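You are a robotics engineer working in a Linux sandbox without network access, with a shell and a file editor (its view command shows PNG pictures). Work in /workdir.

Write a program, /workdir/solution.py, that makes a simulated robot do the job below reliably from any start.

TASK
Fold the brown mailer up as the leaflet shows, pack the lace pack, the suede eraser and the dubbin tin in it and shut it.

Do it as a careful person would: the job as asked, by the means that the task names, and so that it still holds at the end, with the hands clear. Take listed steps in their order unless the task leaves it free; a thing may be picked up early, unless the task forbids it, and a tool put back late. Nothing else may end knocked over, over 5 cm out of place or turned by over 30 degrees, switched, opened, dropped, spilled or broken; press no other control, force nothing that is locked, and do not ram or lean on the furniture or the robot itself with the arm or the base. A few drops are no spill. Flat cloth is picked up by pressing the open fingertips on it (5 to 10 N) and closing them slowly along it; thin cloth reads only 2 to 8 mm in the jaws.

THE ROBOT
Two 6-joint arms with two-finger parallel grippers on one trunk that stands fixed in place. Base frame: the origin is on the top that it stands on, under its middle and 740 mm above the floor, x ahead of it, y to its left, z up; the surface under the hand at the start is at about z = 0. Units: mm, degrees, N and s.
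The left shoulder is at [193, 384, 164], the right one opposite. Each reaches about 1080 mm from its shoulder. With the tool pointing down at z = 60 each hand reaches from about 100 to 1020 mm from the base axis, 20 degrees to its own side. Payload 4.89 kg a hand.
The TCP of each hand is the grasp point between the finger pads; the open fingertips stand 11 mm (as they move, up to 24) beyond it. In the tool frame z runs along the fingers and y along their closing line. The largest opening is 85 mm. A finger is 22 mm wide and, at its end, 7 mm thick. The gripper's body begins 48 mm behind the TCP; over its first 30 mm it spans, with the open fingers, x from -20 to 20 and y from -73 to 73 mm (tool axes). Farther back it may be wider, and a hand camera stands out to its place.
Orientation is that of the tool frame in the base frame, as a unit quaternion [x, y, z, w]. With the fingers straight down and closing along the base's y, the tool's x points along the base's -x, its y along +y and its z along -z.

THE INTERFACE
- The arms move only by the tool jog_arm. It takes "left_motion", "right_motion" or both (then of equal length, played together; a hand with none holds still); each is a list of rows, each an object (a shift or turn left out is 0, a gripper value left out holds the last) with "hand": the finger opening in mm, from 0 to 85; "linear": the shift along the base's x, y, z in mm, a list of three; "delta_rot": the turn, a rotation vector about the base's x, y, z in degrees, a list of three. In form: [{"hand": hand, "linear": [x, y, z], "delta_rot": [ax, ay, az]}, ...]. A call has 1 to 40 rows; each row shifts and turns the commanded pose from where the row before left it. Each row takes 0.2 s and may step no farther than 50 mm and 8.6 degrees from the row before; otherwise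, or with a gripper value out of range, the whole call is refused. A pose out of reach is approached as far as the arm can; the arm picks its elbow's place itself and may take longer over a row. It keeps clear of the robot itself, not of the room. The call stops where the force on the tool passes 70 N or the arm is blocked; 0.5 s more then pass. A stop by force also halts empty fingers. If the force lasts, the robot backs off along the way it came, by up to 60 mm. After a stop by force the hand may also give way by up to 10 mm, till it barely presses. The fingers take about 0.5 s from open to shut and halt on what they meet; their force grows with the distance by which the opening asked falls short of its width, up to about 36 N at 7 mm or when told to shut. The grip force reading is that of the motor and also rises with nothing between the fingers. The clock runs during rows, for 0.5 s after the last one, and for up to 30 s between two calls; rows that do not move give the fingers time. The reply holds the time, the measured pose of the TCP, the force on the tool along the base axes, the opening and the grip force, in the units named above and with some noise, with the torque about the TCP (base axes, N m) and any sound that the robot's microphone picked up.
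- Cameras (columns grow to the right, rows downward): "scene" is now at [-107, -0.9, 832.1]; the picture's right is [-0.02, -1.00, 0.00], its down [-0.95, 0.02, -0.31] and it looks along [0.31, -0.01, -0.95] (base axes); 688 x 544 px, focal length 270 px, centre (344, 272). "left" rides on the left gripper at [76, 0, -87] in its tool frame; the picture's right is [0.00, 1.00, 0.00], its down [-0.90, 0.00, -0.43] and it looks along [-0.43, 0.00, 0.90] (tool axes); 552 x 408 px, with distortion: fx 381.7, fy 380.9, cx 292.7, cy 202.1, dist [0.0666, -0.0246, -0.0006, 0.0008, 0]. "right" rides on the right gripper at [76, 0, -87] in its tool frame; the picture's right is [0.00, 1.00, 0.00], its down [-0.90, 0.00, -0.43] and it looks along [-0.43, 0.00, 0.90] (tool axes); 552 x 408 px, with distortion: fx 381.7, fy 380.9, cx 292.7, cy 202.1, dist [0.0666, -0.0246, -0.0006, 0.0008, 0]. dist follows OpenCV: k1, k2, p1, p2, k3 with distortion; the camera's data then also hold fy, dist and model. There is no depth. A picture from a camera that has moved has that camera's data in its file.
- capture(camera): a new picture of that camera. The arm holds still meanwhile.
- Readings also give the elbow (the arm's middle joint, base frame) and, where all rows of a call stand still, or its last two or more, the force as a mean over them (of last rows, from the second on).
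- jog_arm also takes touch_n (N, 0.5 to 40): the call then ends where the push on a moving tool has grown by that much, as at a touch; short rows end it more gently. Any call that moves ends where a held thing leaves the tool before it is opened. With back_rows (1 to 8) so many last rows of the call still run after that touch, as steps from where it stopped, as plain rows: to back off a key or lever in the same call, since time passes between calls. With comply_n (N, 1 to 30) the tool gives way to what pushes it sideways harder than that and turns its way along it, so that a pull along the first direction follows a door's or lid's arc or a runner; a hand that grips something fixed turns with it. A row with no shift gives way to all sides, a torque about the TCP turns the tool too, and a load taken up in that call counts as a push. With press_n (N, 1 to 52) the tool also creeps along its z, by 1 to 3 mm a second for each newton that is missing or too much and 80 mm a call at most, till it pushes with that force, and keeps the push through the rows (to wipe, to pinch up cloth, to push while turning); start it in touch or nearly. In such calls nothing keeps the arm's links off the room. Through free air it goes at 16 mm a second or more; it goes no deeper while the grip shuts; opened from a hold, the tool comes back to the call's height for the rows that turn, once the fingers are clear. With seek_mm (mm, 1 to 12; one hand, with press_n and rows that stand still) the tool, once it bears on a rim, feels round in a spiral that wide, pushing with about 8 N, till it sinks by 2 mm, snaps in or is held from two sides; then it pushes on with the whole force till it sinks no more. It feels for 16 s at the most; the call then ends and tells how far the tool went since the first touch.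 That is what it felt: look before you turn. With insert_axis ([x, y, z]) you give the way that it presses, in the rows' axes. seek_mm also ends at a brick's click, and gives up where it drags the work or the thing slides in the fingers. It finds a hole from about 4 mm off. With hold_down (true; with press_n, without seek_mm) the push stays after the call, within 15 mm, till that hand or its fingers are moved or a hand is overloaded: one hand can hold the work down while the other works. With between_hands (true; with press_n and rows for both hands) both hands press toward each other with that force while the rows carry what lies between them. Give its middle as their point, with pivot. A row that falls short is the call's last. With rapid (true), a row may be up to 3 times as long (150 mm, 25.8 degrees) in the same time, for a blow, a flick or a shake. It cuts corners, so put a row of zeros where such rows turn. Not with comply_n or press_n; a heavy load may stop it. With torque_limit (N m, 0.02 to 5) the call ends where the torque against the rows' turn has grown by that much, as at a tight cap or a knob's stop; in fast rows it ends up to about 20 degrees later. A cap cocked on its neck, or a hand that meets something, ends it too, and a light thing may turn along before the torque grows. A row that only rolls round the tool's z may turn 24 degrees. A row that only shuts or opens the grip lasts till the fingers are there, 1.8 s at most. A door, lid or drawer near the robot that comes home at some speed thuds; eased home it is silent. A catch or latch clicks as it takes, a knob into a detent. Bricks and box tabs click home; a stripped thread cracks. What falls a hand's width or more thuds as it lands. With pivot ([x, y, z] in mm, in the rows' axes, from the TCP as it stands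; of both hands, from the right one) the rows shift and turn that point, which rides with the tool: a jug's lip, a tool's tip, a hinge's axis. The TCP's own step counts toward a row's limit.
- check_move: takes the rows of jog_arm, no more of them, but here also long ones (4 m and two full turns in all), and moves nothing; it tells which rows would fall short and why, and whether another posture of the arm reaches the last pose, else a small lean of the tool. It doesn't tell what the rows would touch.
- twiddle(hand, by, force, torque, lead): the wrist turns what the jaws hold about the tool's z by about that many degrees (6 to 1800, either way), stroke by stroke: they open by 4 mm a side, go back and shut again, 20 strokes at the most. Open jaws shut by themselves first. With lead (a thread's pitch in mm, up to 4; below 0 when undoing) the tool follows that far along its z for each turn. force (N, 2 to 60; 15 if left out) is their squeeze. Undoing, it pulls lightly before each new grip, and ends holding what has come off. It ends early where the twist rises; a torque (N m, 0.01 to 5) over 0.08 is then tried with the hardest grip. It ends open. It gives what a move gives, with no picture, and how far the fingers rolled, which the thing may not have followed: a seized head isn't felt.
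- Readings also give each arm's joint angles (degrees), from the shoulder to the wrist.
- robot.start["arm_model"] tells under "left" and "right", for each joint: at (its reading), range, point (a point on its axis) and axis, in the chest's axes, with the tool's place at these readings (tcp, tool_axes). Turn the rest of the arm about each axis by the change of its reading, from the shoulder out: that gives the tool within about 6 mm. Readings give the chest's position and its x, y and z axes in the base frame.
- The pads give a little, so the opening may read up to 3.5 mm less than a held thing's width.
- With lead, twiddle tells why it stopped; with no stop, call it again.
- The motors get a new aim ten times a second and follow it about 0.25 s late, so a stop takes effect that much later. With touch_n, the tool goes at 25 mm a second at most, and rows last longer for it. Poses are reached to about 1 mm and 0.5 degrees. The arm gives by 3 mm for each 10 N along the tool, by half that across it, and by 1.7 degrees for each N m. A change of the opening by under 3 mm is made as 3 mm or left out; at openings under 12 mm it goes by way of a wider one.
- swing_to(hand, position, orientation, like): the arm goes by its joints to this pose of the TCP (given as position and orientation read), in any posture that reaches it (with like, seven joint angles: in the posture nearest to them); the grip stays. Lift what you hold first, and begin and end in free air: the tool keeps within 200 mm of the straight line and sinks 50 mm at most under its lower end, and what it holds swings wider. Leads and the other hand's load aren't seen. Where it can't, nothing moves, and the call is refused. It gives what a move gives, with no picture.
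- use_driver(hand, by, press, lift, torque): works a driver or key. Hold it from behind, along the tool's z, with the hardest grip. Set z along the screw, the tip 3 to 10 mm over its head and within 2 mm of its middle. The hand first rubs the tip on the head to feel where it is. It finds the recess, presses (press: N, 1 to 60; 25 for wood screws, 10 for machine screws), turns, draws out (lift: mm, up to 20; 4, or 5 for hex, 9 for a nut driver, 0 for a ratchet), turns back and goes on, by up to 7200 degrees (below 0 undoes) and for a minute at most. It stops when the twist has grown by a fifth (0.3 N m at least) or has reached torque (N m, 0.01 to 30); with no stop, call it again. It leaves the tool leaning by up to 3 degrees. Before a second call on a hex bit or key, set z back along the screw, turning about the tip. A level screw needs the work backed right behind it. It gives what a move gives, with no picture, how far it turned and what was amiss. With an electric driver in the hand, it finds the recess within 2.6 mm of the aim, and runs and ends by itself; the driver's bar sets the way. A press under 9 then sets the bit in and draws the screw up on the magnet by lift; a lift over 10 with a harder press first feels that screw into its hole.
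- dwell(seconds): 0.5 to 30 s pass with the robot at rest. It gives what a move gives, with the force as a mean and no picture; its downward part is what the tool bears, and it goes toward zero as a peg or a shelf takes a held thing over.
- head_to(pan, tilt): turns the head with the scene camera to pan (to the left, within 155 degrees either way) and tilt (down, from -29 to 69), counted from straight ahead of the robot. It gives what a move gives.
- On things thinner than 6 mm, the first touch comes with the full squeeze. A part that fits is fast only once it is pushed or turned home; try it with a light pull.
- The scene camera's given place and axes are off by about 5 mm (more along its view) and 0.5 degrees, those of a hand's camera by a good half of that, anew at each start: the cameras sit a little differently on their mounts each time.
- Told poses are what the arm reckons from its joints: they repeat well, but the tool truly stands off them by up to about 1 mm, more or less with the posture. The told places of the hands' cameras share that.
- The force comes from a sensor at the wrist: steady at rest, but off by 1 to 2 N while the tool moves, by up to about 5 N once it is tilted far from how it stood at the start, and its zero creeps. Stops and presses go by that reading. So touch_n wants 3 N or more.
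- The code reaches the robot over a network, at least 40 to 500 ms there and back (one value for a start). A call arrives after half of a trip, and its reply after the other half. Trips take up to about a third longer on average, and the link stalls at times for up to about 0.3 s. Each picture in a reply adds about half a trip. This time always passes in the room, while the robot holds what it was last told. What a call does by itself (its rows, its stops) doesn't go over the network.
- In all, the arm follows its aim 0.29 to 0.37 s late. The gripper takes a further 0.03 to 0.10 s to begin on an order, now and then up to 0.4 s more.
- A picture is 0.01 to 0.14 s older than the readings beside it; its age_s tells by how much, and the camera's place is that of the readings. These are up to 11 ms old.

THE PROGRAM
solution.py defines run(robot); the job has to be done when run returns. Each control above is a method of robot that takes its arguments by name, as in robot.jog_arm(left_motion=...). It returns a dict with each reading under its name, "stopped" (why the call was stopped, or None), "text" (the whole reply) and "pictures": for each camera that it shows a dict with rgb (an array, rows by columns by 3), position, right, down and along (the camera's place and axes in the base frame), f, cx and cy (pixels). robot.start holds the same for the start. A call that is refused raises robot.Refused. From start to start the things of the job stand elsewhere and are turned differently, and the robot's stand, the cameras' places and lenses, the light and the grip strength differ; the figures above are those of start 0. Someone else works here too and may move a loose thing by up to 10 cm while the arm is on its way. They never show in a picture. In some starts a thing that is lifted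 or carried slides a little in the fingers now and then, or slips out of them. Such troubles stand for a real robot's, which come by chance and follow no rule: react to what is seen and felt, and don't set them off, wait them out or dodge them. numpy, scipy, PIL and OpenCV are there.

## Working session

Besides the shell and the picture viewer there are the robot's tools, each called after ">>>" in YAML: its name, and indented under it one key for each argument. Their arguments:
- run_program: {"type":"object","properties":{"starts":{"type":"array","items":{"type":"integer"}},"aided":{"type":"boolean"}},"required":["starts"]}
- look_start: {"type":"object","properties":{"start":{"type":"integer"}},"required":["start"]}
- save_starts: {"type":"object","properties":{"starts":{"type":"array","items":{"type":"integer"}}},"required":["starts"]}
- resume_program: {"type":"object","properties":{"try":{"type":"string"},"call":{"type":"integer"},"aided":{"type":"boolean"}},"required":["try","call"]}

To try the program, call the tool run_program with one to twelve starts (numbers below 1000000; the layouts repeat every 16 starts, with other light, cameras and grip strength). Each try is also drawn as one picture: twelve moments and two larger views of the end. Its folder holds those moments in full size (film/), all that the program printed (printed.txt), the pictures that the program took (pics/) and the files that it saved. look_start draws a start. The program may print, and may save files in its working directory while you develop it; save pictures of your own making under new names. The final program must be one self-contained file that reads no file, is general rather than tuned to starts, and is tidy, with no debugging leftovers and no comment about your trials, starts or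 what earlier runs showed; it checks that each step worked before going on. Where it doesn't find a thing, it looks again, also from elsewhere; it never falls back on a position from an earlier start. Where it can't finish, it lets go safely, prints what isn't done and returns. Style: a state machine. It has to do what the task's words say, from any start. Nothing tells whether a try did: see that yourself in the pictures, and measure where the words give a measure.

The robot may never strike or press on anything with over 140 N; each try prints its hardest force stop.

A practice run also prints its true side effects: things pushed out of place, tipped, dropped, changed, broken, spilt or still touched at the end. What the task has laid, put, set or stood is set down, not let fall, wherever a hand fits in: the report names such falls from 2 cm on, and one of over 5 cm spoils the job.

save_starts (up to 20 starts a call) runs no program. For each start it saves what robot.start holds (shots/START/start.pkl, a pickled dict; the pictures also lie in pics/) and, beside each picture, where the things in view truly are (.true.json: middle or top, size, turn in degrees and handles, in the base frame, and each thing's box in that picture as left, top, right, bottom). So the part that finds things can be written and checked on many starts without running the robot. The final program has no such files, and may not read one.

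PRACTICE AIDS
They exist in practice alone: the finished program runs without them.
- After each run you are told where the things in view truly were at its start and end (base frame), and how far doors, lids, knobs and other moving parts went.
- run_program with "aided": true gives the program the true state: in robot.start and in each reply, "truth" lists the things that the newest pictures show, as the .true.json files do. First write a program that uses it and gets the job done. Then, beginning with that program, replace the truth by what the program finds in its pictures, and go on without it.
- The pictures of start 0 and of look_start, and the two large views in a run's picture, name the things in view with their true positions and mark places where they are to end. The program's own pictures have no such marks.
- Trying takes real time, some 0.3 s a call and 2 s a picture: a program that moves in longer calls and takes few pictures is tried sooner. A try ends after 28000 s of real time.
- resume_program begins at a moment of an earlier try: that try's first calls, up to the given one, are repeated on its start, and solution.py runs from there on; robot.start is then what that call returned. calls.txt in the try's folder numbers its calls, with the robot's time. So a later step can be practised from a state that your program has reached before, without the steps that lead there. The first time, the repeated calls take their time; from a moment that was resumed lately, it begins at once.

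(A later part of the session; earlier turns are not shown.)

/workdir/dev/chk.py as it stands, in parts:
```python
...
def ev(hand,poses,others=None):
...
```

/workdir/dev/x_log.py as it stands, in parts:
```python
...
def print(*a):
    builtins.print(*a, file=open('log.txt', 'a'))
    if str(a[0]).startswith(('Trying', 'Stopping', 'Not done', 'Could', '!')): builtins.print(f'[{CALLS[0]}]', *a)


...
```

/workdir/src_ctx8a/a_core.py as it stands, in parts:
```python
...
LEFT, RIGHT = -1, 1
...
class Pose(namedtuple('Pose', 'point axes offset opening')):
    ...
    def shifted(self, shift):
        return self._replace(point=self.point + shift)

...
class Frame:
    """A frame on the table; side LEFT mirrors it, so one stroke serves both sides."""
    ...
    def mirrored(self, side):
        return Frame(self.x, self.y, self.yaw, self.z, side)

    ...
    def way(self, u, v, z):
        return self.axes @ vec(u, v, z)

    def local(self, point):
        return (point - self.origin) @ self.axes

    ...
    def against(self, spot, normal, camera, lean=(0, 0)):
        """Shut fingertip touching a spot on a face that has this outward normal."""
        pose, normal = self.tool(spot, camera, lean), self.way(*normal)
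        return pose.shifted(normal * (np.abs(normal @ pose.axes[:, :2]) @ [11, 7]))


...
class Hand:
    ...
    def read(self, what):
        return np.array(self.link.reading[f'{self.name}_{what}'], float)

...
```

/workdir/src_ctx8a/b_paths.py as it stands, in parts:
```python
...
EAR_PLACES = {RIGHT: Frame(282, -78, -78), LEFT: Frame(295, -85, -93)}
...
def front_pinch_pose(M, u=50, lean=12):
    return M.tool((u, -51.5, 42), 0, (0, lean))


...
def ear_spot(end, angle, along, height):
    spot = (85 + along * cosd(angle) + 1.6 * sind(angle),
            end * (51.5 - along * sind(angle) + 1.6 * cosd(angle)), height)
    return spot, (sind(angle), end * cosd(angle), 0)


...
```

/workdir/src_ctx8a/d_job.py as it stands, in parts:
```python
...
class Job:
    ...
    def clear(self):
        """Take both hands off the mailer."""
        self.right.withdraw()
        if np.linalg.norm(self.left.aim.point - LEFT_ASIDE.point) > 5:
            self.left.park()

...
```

```bash
cd /workdir; cat > tmp/t2.py <<'E'
exec(open('dev/chk.py').read())
def pose(M,a,cam,az,tilt,h=16):
    along=np.interp(a,[20,70],[39,33])
    return M.against(*ear_spot(1,a,along,h),cam,(az,tilt))
B=EAR_PLACES[RIGHT]
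def cl(p,a,bw):
    ang={'B':bw,'RBE':a,'F':87,'RFE':-16,'LFE':-16,'LBE':-12,'lid':0.5}
    return geo.clear(B.local(p.tcp),B.axes.T@p.axes,0,ang,tipskip=('floor','RO'))
for name,f in (('old',lambda a:(np.interp(a,[50,110],[-5,-18]),-5,45)),('A',lambda a:(-9,np.interp(a,[20,70],[-5,-11]),45)),('B',lambda a:(-7,-9,45)),('C',lambda a:(-10,-10,47)),('D',lambda a:(-12,-10,49))):
    print(name)
    for a in (-22,0,30,60,80,100,120,135):
        p=pose(B,a,*f(a)); o=[]
        for bw in (78,94):
            c={n:(d,part) for d,n,part in cl(p,a,bw)}
            o.append(' '.join(f"{n}{c[n][0]:.0f}{c[n][1][:2]}" for n in ('RW','RFE','RBE','B','RI')))
        print('  ',a,' | '.join(o))
    for s,h in ((RIGHT,'right'),(LEFT,'left')):
        M=EAR_PLACES[s].mirrored(s); print('  ',h,ev(h,[pose(M,a,*f(a)) for a in (-22,30,90,135)],front_pinch_pose(EAR_PLACES[s].mirrored(-s))))
E
time python3 tmp/t2.py
```

```text
old
   -22 RW9la RFE84li RBE-2fi B26fi RI21ca | RW16la RFE84li RBE-2fi B30fi RI21ca
   0 RW18la RFE74li RBE-2fi B31fi RI26ca | RW15la RFE74li RBE-2fi B31fi RI26ca
   30 RW27la RFE60li RBE-2fi B32fi RI26ca | RW16la RFE60li RBE-1fi B31fi RI26ca
   60 RW33la RFE44li RBE-1fi B27fi RI18ca | RW7la RFE44li RBE1fi B24fi RI18ca
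   80 RW33la RFE33li RBE-1fi B26fi RI14ca | RW-2la RFE33li RBE0fi B21fi RI14ca
   100 RW31pa RFE22li RBE1fi B24fi RI14ca | RW-1la RFE22li RBE-0fi B18fi RI14ca
   120 RW26pa RFE17li RBE2fi B22fi RI14ca | RW-0la RFE17li RBE-1fi B15li RI14ca
   135 RW21pa RFE14li RBE3fi B17li RI14ca | RW-2la RFE14li RBE-1fi B7li RI14ca
   right el155 s54 lf21 p188 o123
   left el150 s70 lf28 p181 o123
A
   -22 RW9la RFE86li RBE-2fi B27fi RI21ca | RW22la RFE86li RBE-2li B31fi RI21ca
   0 RW18la RFE76li RBE-2fi B30fi RI25ca | RW15la RFE76li RBE-2fi B31fi RI25ca
   30 RW26la RFE58li RBE-1fi B32fi RI24ca | RW15la RFE58li RBE-1fi B31fi RI24ca
   60 RW35pa RFE38li RBE-1fi B28fi RI17ca | RW8la RFE38li RBE1fi B24fi RI17ca
   80 RW30pa RFE26li RBE-1fi B27fi RI15ca | RW13la RFE26li RBE0fi B22fi RI15ca
   100 RW21li RFE16li RBE1fi B26fi RI15ca | RW17la RFE16li RBE-0fi B19fi RI15ca
   120 RW14li RFE10li RBE2fi B25fi RI15ca | RW10pa RFE10li RBE-1fi B15li RI15ca
   135 RW8li RFE9li RBE3fi B20li RI15ca | RW4pa RFE9li RBE-1fi B7li RI15ca
   right el159 s32 lf19 p189 o123
   left el152 s66 lf28 p181 o123
B
   -22 RW10la RFE79li RBE-2fi B26fi RI20ca | RW11la RFE79li RBE-2fi B30fi RI20ca
   0 RW19la RFE69li RBE-2fi B30fi RI25ca | RW14la RFE69li RBE-2fi B30fi RI25ca
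   30 RW31la RFE54li RBE-2fi B32fi RI24ca | RW16la RFE54li RBE-1fi B31fi RI24ca
   60 RW33pa RFE39li RBE-1fi B28fi RI17ca | RW8la RFE39li RBE1fi B24fi RI17ca
   80 RW28pa RFE28li RBE-1fi B27fi RI15ca | RW12la RFE28li RBE0fi B22fi RI15ca
   100 RW20li RFE18li RBE1fi B26fi RI15ca | RW15la RFE18li RBE-0fi B19fi RI15ca
   120 RW13li RFE13li RBE2fi B24fi RI15ca | RW9pa RFE13li RBE-1fi B14li RI15ca
   135 RW7li RFE11li RBE3fi B19li RI15ca | RW3pa RFE11li RBE-1fi B6li RI15ca
   right el158 s39 lf25 p189 o123
   left el151 s67 lf32 p181 o123
C
   -22 RW13la RFE79li RBE-2fi B27fi RI15ca | RW14la RFE79li RBE-2fi B30fi RI15ca
   0 RW23la RFE69li RBE-2fi B30fi RI20ca | RW17la RFE69li RBE-2fi B31fi RI20ca
   30 RW33la RFE54li RBE-2fi B32fi RI20ca | RW19la RFE54li RBE-1fi B31fi RI20ca
   60 RW38pa RFE38li RBE-1fi B28fi RI12ca | RW11la RFE38li RBE1fi B24fi RI12ca
   80 RW33pa RFE27li RBE-1fi B27fi RI10ca | RW11la RFE27li RBE0fi B22fi RI10ca
   100 RW26li RFE17li RBE1fi B25fi RI10ca | RW14la RFE17li RBE-0fi B19fi RI10ca
   120 RW19li RFE11li RBE2fi B25fi RI10ca | RW14bo RFE11li RBE-1fi B16li RI10ca
   135 RW14li RFE10li RBE3fi B20li RI10ca | RW7bo RFE10li RBE-1fi B8li RI10ca
   right el159 s34 lf23 p191 o123
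   left el152 s65 lf32 p181 o123
D
   -22 RW18la RFE80li RBE-2fi B27fi RI11ca | RW19la RFE80li RBE-2fi B31fi RI11ca
   0 RW28la RFE70li RBE-1fi B31fi RI16ca | RW21la RFE70li RBE-2fi B31fi RI16ca
   30 RW35la RFE54li RBE-2fi B32fi RI15ca | RW23la RFE54li RBE-1fi B31fi RI15ca
   60 RW40la RFE38li RBE-1fi B28fi RI7ca | RW16la RFE38li RBE1fi B25fi RI7ca
   80 RW37pa RFE27li RBE-1fi B27fi RI5ca | RW10la RFE27li RBE0fi B22fi RI5ca
   100 RW30pa RFE16li RBE1fi B25fi RI5ca | RW12la RFE16li RBE-0fi B19fi RI5ca
   120 RW24pa RFE11li RBE2fi B24fi RI5ca | RW12la RFE11li RBE-1fi B17li RI5ca
   135 RW19pa RFE10li RBE3fi B21li RI5ca | RW10la RFE10li RBE-1fi B10li RI5ca
   right el159 s32 lf19 p192 o123
   left el153 s62 lf32 p181 o123
real	0m2.660s
user	0m2.621s
sys	0m0.180s
```

```bash
cd /workdir; cat > tmp/t2.py <<'E'
exec(open('dev/chk.py').read())
def pose(M,a,cam,az,tilt,h=16):
    along=np.interp(a,[20,70],[39,33])
    return M.against(*ear_spot(1,a,along,h),cam,(az,tilt))
for P in ((282,-78,-78),(286,-72,-78),(284,-74,-74),(284,-76,-72),(282,-78,-72)):
    B=Frame(*P); M=B
    print(P,[ev('right',[pose(M,a,-10,-9,46.5)],front_pinch_pose(B.mirrored(LEFT))) for a in (-22,30,90,135)], ev('right',[pose(M,-22,-10,-9,46.5).shifted(M.way(70,9,50)),pose(M,40,-10,-9,46.5).shifted(M.way(50,-10,40))]), ev('left',[front_pinch_pose(B.mirrored(LEFT))]))
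B=EAR_PLACES[RIGHT]
def cl(p,a,bw):
    ang={'B':bw,'RBE':a,'F':87,'RFE':-16,'LFE':-16,'LBE':-12,'lid':0.5}
    return geo.clear(B.local(p.tcp),B.axes.T@p.axes,0,ang,tipskip=('floor','RO'))
for a in (-22,0,30,60,80,100,120,135):
    p=pose(B,a,-10,-9,46.5); o=[]
    for bw in (78,94):
        c={n:(d,part) for d,n,part in cl(p,a,bw)}
        o.append(' '.join(f"{n}{c[n][0]:.0f}{c[n][1][:2]}" for n in ('RW','RFE','RBE','B','RI')))
    print('  ',a,' | '.join(o))
E
time python3 tmp/t2.py
```

```text
(282, -78, -78) ['el149 s74 lf22 p194 o166', 'el153 s67 lf45 p201 o164', 'el157 s42 lf72 p197 o145', 'el158 s38 lf77 p190 o123'] el150 s76 lf24 p210 el132 s84 lf193 p93
(286, -72, -78) ['el148 s74 lf20 p193 o174', 'el153 s70 lf43 p199 o172', 'el157 s45 lf70 p195 o145', 'el157 s42 lf74 p188 o123'] el150 s76 lf19 p208 el132 s84 lf190 p96
(284, -74, -74) ['el145 s75 lf13 p191 o165', 'el150 s75 lf36 p196 o165', 'el154 s64 lf61 p193 o145', 'el154 s60 lf64 p188 o123'] el146 s76 lf9 p203 el132 s84 lf196 p94
(284, -76, -72) ['el143 s75 lf9 p190 o159', 'el148 s75 lf32 p195 o159', 'el152 s74 lf54 p192 o145', 'el153 s69 lf57 p187 o123'] el145 s76 lf4 p201 el131 s84 lf198 p95
(282, -78, -72) ['el144 s75 lf10 p190 o157', 'el148 s75 lf34 p195 o156', 'el153 s72 lf56 p193 o145', 'el153 s67 lf59 p188 o123'] el145 s76 lf5 p202 el131 s84 lf200 p94
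   -22 RW12la RFE81li RBE-2fi B27fi RI16ca | RW16la RFE81li RBE-2fi B30fi RI16ca
   0 RW22la RFE71li RBE-2fi B30fi RI21ca | RW16la RFE71li RBE-2fi B31fi RI21ca
   30 RW31la RFE55li RBE-2fi B32fi RI21ca | RW19la RFE55li RBE-1fi B31fi RI21ca
   60 RW38la RFE39li RBE-1fi B28fi RI14ca | RW10la RFE39li RBE1fi B24fi RI14ca
   80 RW33pa RFE28li RBE-1fi B27fi RI12ca | RW8la RFE28li RBE0fi B22fi RI12ca
   100 RW26pa RFE18li RBE1fi B25fi RI11ca | RW12la RFE18li RBE-0fi B18fi RI11ca
   120 RW19li RFE12li RBE2fi B24fi RI11ca | RW12la RFE12li RBE-1fi B15li RI11ca
   135 RW14li RFE11li RBE3fi B19li RI11ca | RW5bo RFE11li RBE-1fi B8li RI11ca
real	0m1.307s
user	0m1.346s
sys	0m0.095s
```

```bash
cd /workdir; for s in 150 152 148 149; do echo == $s; awk '/set the box ready/{f=1} f' runs/057_start$s/log.txt | cut -c1-190 | head -21; done
```

```text
== 150
[335] 827s set the box ready: (317,-21,-82) e[ 1.9  1.2 -0.4] ag0.98
    [343] lace pack [174.  255.2] -> [173.2 253.7] -86 ag1.00 [-0.3 -0.2]
  [350] heard: thud
Trying to pack the lace pack: SABOTAGE, dropped.
[355] 864s pack the lace pack: (317,-21,-82) e[ 1.7  0.6 -0.3] ag0.92
    in box
    [363] lace pack [262.4  94.2] -> [262.2  93.7] -174 ag0.79 [-1.8  0.9]
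Trying to pack the lace pack: the right arm cannot reach [262.  94.  34.].
[373] 893s pack the lace pack: (302,-7,-86) e[1.3 0.4 0.3] ag0.95
    in box
    [381] lace pack [261.9  98.3] -> [261.9  97.9] -176 ag0.87 [-2.1  0. ]
    [389] lace pack [261.9  97.9] -> [261.9 103.8] -177 ag0.89 [-1.   0.8]
Trying to pack the lace pack: there is no room for the fingers beside the lace pack.
[393] 920s pack the lace pack: (293,-1,-87) e[1.3 0.1 0.4] ag0.95
    in box
    [401] lace pack [261.6 103.7] -> [262.  103.5] -177 ag0.89 [-1.   0.6]
    [409] lace pack [262.  103.5] -> [261.3 110.7] -178 ag0.88 [-1.7  0.7]
Trying to pack the lace pack: there is no room for the fingers beside the lace pack.
[413] 947s pack the lace pack: (290,5,-88) e[ 1.4 -0.2 -0.4] ag0.90 LIW=90/95
    in box
[423] 972s pack the lace pack: (317,-19,-82) e[ 1.7  0.8 -0.2] ag0.96
== 152
[277] 756s set the box ready: (316,-21,-82) e[-0.3 -0.5 -0.1] ag0.97
    [287] lace pack [148.7 281.3] -> [148.3 280.9] -91 ag1.00 [-1.1 -0.3]
    [294] overhang [ 0.  -1.1] ag0.97 (array([-0.1,  0.8,  3. ]), 0)
[303] 812s pack the lace pack: (316,-20,-82) e[-0.1 -0.5 -0.1] ag0.98
    in box lace[-51.7   2.1]0/[-52.4   4.3  11. ]
    [311] suede eraser [ 93.2 272. ] -> [ 93.5 271.2] -86 ag0.88 [-8.9 -0.8]
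Trying to pack the suede eraser: SABOTAGE, dropped.
[323] 852s pack the suede eraser: (315,-20,-82) e[ 0.3  0.  -0.5] ag0.92
    in box lace[-52.5   4.2]-1/[-51.9   3.6  11. ]
    [333] suede eraser [257.5  98. ] -> [257.4  97.7] -174 ag0.89 [-10.8  -1.1]
! [335] stop: stopped in row 1 (right hand): the force on the tool passed its limit 
Trying to pack the suede eraser: the right arm stopped in row 1 (right hand): the force on the tool passed its limit at 76 N (the readings are from after the stop); the commanded pose is now
[340] 878s pack the suede eraser: (298,5,-90) e[-0.4 -0.5 -0.1] ag0.94
    in box lace[-60.2   3.8]2/[-59.5   3.3  11. ]
[351] 906s pack the lace pack: (315,-20,-82) e[ 0.3 -0.2 -0.2] ag0.97
    in box lace[-59.4   2.8]3/[-59.3   3.8  11. ]
[366] 941s pack the lace pack: (319,-19,-86) e[ 0.6 -0.3 -0.2] ag0.97
    in box lace[-51.3   1.5]5/[-53.2   2.9  11. ]
    [377] suede eraser [258.  110.2] -> [257.2 110.5] -180 ag0.88 [-10.8  -0.6]
    [389] suede eraser [257.2 110.5] -> [257.2 110.5] -180 ag0.89 [-10.8  -0.6]
Trying to pack the suede eraser: there is no room for the fingers beside the suede eraser.
== 148
[274] 651s set the box ready: (314,-21,-82) e[-0.6  0.2  0.3] ag0.95
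    [282] lace pack [193.9 256.2] -> [193.9 255. ] -91 ag1.00 [-0.9 -0.9]
  [289] heard: thud
Trying to pack the lace pack: SABOTAGE, dropped.
[294] 688s pack the lace pack: (315,-21,-82) e[-0.1 -0.4  0.3] ag0.96
    in box lace[2.2 1.7]4/[-0.1  2.1 11. ]
    [302] suede eraser [138.3 246.9] -> [138.6 246.4] -86 ag0.88 [-8.7 -1. ]
    [310] overhang [0.8 2.7] ag0.82 (array([0. , 8.2, 3. ]), 0)
[320] 732s pack the suede eraser: (315,-21,-82) e[ 0.2 -1.1  0.3] ag0.95
    in box lace[-2.3  1.7]3/[-4.8  2.5 11. ] sued[53.9  0.2]-1/[52.6  8.3 11. ]
    [328] dubbin tin [ 70.2 253.3] -> [ 70.2 253.8] -90 ag1.00 [-1.2 -0.2]
    [335] overhang [ 0.9 -1.7] ag1.00 (array([0.4, 1.7, 3. ]), 0)
[344] 772s pack the dubbin tin: (315,-21,-82) e[ 0.2 -1.   0.3] ag0.95
    in box sued[54.   0.1]0/[52.7  8.3 11. ] dubb[3.2 4.1]82/[ 0.7  4.8 28. ]
Trying to pack the lace pack: the lace pack has been moved.
[358] 797s pack the lace pack: (315,-21,-82) e[ 0.2 -0.9  0.3] ag0.95
    in box sued[53.9  0.3]1/[52.9  8.3 11. ] dubb[2.7 4.4]82/[ 0.8  4.8 28. ]
Trying to pack the lace pack: the lace pack has been moved.
[373] 821s pack the lace pack: (315,-21,-82) e[ 0.3 -0.9  0.3] ag0.94
    in box sued[54.3  0.2]0/[52.8  8.2 11. ] dubb[3.1 4.4]82/[ 0.8  4.7 28. ]
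Trying to pack the lace pack: the lace pack has been moved.
== 149
[275] 685s set the box ready: (314,-19,-82) e[0.4 0.7 0.5] ag0.92
    [284] lace pack [187.6 252.6] -> [187.3 251.3] -83 ag1.00 [0.4 0.7]
    [291] overhang [-0.6 -1.4] ag0.98 (array([0.1, 0.1, 2. ]), 0)
[301] 736s pack the lace pack: (315,-19,-82) e[0.5 0.6 0.4] ag0.92
    in box lace[-51.5   3.9]4/[-52.3   4.2  11. ]
    [309] suede eraser [133.6 236.2] -> [133.9 234.9] -78 ag0.88 [-8.1  0.8]
  [316] heard: thud
Trying to pack the suede eraser: SABOTAGE, dropped.
[322] 774s pack the suede eraser: (315,-20,-81) e[0.6 0.4 0.6] ag0.92
    in box lace[-55.3   3.7]-1/[-52.5   4.3  11. ] sued[-0.6  1.2]1/[-0.1  9.5 11. ]
    [330] dubbin tin [ 64.  232.8] -> [ 63.7 233.2] -90 ag1.00 [0.2 0.3]
    [337] overhang [-1.4 -2.9] ag1.00 (array([-0.2,  0.5,  2. ]), 0)
[347] 817s pack the dubbin tin: (315,-20,-82) e[0.5 0.5 0.4] ag0.91
    in box lace[-52.9   1.2]4/[-52.5   4.2  11. ] dubb[2.8 7.7]82/[ 1.3  5.3 28. ]
Trying to pack the suede eraser: the suede eraser is not in sight.
[356] 830s pack the suede eraser: (315,-19,-82) e[1.  1.1 0.4] ag0.88
    in box lace[-55.2   4.2]-1/[-51.9   3.6  11. ]
Trying to pack the suede eraser: the suede eraser is not in sight.
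[365] 844s pack the suede eraser: (315,-19,-82) e[1.  0.6 0.4] ag0.93
    in box
Trying to pack the lace pack: the lace pack has been moved.
```

```bash
cd /workdir; grep -hE 's lock the' runs/058_*/log.txt runs/057_*/log.txt | grep -E 'WT=|IW=' | cut -c1-170; echo; awk '/start the right wall/{f=1} f' runs/058_start140/log.txt | sed -e 's/ box\[/ b[/; s/  */ /g; s/ t0//' | cut -c1-150 | head -26
```

```text
[277] 732s lock the left wall: (287,-88,-92) e[ 1.6 -0.7 -0.1] ag0.94 BW=83/83 LBE=67/80 LOW=47 LWT=91/52 LIW=90/39 LLW=8/8
[309] 803s lock the left wall: (287,-88,-92) e[ -16.4 -216.7   32.9] ag0.21 BW=83/-5 L=1/34 LBE=67/52 LOW=47/-0 LWT=91/-14 LIW=90/43 LLW=8/-13 RLW=-1/-6
[367] 864s lock the right wall: (295,2,-85) e[ 0.7  1.4 -0.7] ag0.96 ROW=92 RWT=-10 RIW=-4/47 RLW=10/10
[397] 939s lock the right wall: (296,3,-85) e[ 1.5  1.8 -0. ] ag0.96 ROW=48 RWT=91/57 RIW=90/48
[424] 999s lock the right wall: (296,2,-85) e[ 0.2  1.  -0.1] ag0.99 RWT=88/92
[387] 961s lock the right wall: (294,9,-85) e[ 1.2  0.  -0.3] ag0.95 ROW=46 RWT=91/54 RIW=90/55
[313] 800s lock the left wall: (285,-84,-94) e[0.4 1.2 0. ] ag0.94 BW=84/84 L=5/6 LBE=67/81 LOW=48 LWT=91/52 LIW=90/59
[331] 848s lock the left wall: (285,-84,-94) e[ -21.6 -331.8   78. ] ag0.10 BW=84/61 L=5/-0 LBE=67/84 LOW=48/41 LWT=91/2 LIW=90/98
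[261] 576s lock the left wall: (286,-86,-92) e[ 0.1 -0.5  0.7] ag0.91 BW=82/81 LBE=67/78 LOW=46 LWT=91 LIW=90/44
[287] 631s lock the left wall: (239,-5,-101) e[-0.9 -0.5  0.8] ag0.68 BW=37 L=0/64 TF=0/-7 LOW=29/33 LWT=-23/-2 LIW=85/54 LLW=0/-13 RBE=66/48 RLW=-1/-6
[292] 642s lock the left wall: (239,-6,-101) e[-0.7 -2.3  0.7] ag0.72 BW=30 LWT=-26/-2 LIW=82/54
[277] 633s lock the left wall: (285,-86,-92) e[-1.   0.3  0.6] ag0.86 BW=86/86 LBE=67/89 LOW=89/90 LWT=86/70 LIW=90/107
[377] 885s lock the right wall: (295,8,-86) e[ 1.9  1.1 -0.6] ag0.96 ROW=48 RWT=91/56 RIW=90/54
[265] 603s lock the left wall: (284,-85,-93) e[-0.7  0.7  0.2] ag0.82 BW=83/82 LBE=66/78 LOW=-2 LWT=108/52 LIW=88/37 LLW=63/-0
[290] 665s lock the left wall: (290,-115,-93) e[0.1 0.8 0.3] ag0.82 BW=82/81 LOW=37 LWT=92/75 LIW=90/21 LLW=-1/-0
[318] 728s lock the left wall: (273,-171,-92) e[-0.4  0.9  0.6] ag0.76 BW=84/66 FW=82/81 L=3/32 TF=5/-7 LFE=90/72 LOW=32 LWT=91/86 LIW=90/-8 LLW=72/-0
[349] 793s lock the left wall: (261,-223,-96) e[-0.4  1.1 -0. ] ag0.79 FW=76/75 L=7/38 TF=-0/-12 LBE=36/68 LFE=67/72 LOW=28 LWT=82 RBE=87 ROW=15 RWT=-4 RIW=-4 RLW=-19/0
[327] 792s lock the left wall: (291,-86,-94) e[ 0.1 -0.9 -0.5] ag0.85 BW=83/82 LBE=68/79 LOW=47 LWT=91/52 LIW=90/55
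[353] 853s lock the left wall: (280,-85,-95) e[ 0.1 -0.5 -0.7] ag0.91 LOW=39 LWT=91/20 LIW=90/69
[379] 910s lock the left wall: (203,-56,-106) e[-0.7  0.1  0.1] ag0.69 BW=-13/-1 FW=82 L=1/65 TF=1/6 LBE=68/50 LWT=-19/-7 LIW=85/68 LLW=2/-6 RBE=66/48 RLW=-1/-6
[220] 571s lock the left wall: (294,-85,-93) e[ 0.7  0.1 -0.2] ag0.88 BW=85/84 LOW=19 LWT=-26 LIW=20/-1
[284] 711s lock the right wall: (297,3,-85) e[0.8 1.4 0.4] ag0.96 ROW=47 RWT=91 RIW=90/49
[313] 773s lock the right wall: (298,3,-85) e[0.6 0.3 0.4] ag1.00 RWT=88/93
[374] 1006s lock the right wall: (292,10,-85) e[-0.   0.7 -0.2] ag0.97 RWT=88/80 RIW=90/99 RLW=88/88
[262] 630s lock the right wall: (291,10,-84) e[-0.2 -0.2  0.8] ag0.98 RWT=88/93
[264] 663s lock the right wall: (288,11,-84) e[0.4 0.5 0.6] ag0.93 RWT=88/93
[286] 785s lock the right wall: (293,10,-85) e[0.6 1.6 0. ] ag0.96 ROW=49 RWT=91/54 RIW=90/63
[185] 465s lock the left wall: (279,-84,-93) e[ 0.2  0.8 -0.2] ag0.85 BW=82/81 LBE=63/78 LOW=45 LWT=91/51 LIW=90/56
[210] 521s lock the left wall: (211,-4,-106) e[-0.6  0.7 -0.1] ag0.64 BW=55/-0 L=1/68 TF=1/-4 LOW=19/26 LWT=-20/2 LIW=88/61 LLW=105/-12 RBE=62/45 RLW=-1/-6
[234] 578s lock the left wall: (176,0,-106) e[0.2 1.  0.2] ag0.70 BW=34 LBE=61/50 LOW=13 LWT=-17/9 LIW=92/65 LLW=80/-12

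[342] 807s start the right wall: (291,8,-85) e[ 0.4 1.1 -0.5] ag0.97 ROW=21
 [343] r[352. 30.9 302.5] F[ 0.3 -0.1 -0.5] o0.0 b[ 1.1 -0.5 2. ]0.5 L=-0.0 RLW=7.2 RIW=0.3
 [344] l[-50. -52.1 42.4] F[-0.2 0.1 -0.2] o44.4 b[ 1.1 -0.5 2. ]0.5 BW=89.1 L=-0.0
 [345] l[-50. -52. 42.4] F[ 0.5 0.5 -0.1] o2.8 b[ 2.1 -0.5 2. ]-0.5 BW=89.1 L=-0.1
 [346] r[263.7 -16.7 4.1] F[ 0.3 -0.1 0.4] o0.0 b[ 2.1 -0.5 2. ]-0.5 BW=89.1 L=-0.1 RWT=-0.4 RIW=-0.4
 [347] r[ 72.5 -15.2 74.4] F[ 1.4 -0.8 0.3] o82.0 b[ 3.1 -0.6 3. ]-0.5 t1 RLW=9.9 ROW=90.3 RWT=45.3 RIW=13.2
 [348] r[ 75. -15.3 32.4] F[2.5 0.9 4. ] o31.6 b[ 1.1 -0.5 2. ]0.5 ROW=90.3 RWT=99.3 RIW=58.0
 [349] r[ 77.2 -14.8 21.7] F[3.5 0. 2.1] o26.7 b[ 1.1 -0.5 2. ]0.5 ROW=90.0 RWT=95.9 RIW=66.4
 [350] r[ 79. -15.4 21.9] F[3.5 0.1 1.1] o23.2 b[ 1.1 -0.5 2. ]0.5 ROW=89.3 RWT=88.6 RIW=77.1
 [351] r[ 79.2 -15.5 21.3] F[ 1.9 -0.2 -0.1] o24.4 b[ 1.1 -0.5 2. ]-0.5 ROW=89.3 RWT=90.6 RIW=74.3
 [352] stop: stopped in row 4 (right hand): the held thing left the tool; the comma
 [352] r[ 79.5 -14.6 85.4] F[ 0.7 -0.5 -0.6] o22.4 b[ 8.2 1. 16. ]-0.5 t9 RLW=9.9 ROW=87.8 RWT=79.3 RIW=62.0
 [353] r[ 83.2 -13.4 98. ] F[-6.2 -2.7 -6.9] o13.2 b[13.4 2.6 23. ]-0.5 t12 RLW=9.9 ROW=89.2 RWT=84.2 RIW=83.3
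 [354] r[ 83.5 -12.8 95. ] F[-2.2 -1.6 -1.4] o13.2 b[13.4 2.6 21. ]0.5 t12 RLW=9.9 ROW=89.2 RWT=83.9 RIW=83.7
 [355] r[ 84.3 -11.7 81.6] F[ 2.5 -0.3 5.6] o12.7 b[ 8.3 2. 13. ]0.5 t7 RLW=9.9 ROW=89.2 RWT=84.3 RIW=83.4
 [356] r[ 84.5 -11.7 78.5] F[-0.5 -0.3 1.1] o35.1 b[10.3 1.8 14. ]-0.5 t8 RLW=9.9 ROW=87.2 RWT=75.4 RIW=62.6
 [357] r[ 85. -11.7 98. ] F[ 1. -0.3 -1.2] o35.1 b[10.3 1.8 15. ]-0.5 t8 RLW=9.9 ROW=79.4 RWT=58.7 RIW=50.2
 [358] r[ 85.3 -12.6 286.8] F[ 0.4 -0.1 -0.9] o34.9 b[10.3 1.8 15. ]-0.5 t8 BW=89.0 L=-3.3
 [359] r[352.1 29.9 286.7] F[-0.4 -0.4 -0.4] o0.0 b[10.3 1.8 15. ]-0.5 t8 BW=89.0 L=-3.3 RIW=47.6
 [360] r[351.2 31.2 290. ] F[-0.1 -0.4 -0.2] o0.0 b[10.3 1.8 15. ]-0.5 t8 BW=89.0 L=-3.3 RIW=47.6
Trying to lock the right wall: the tab did not click.
[367] 864s lock the right wall: (295,2,-85) e[ 0.7 1.4 -0.7] ag0.96 ROW=92 RWT=-10 RIW=-4/47 RLW=10/10
 [368] r[345.9 23.5 302.8] F[-0.2 -0.5 -0.3] o0.0 b[ 1.3 -0.8 2. ]0.7 L=-3.3 RLW=9.9 RWT=54.3
 [369] l[-50.3 -51.9 42.1] F[-0.2 0.6 -0.2] o44.0 b[ 1.3 -0.8 2. ]0.7 BW=89.0 L=-3.3
 [370] l[-50.4 -51.9 42. ] F[-0.5 0.5 -0.4] o2.8 b[ 1.3 -0.8 2. ]-0.3 BW=89.1 L=-3.4
 [371] r[263.1 -15.5 4.2] F[-0.1 -0.3 -0.5] o0.0 b[ 1.3 -0.8 2. ]-0.3 BW=89.1 L=-3.4 RWT=54.3
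```

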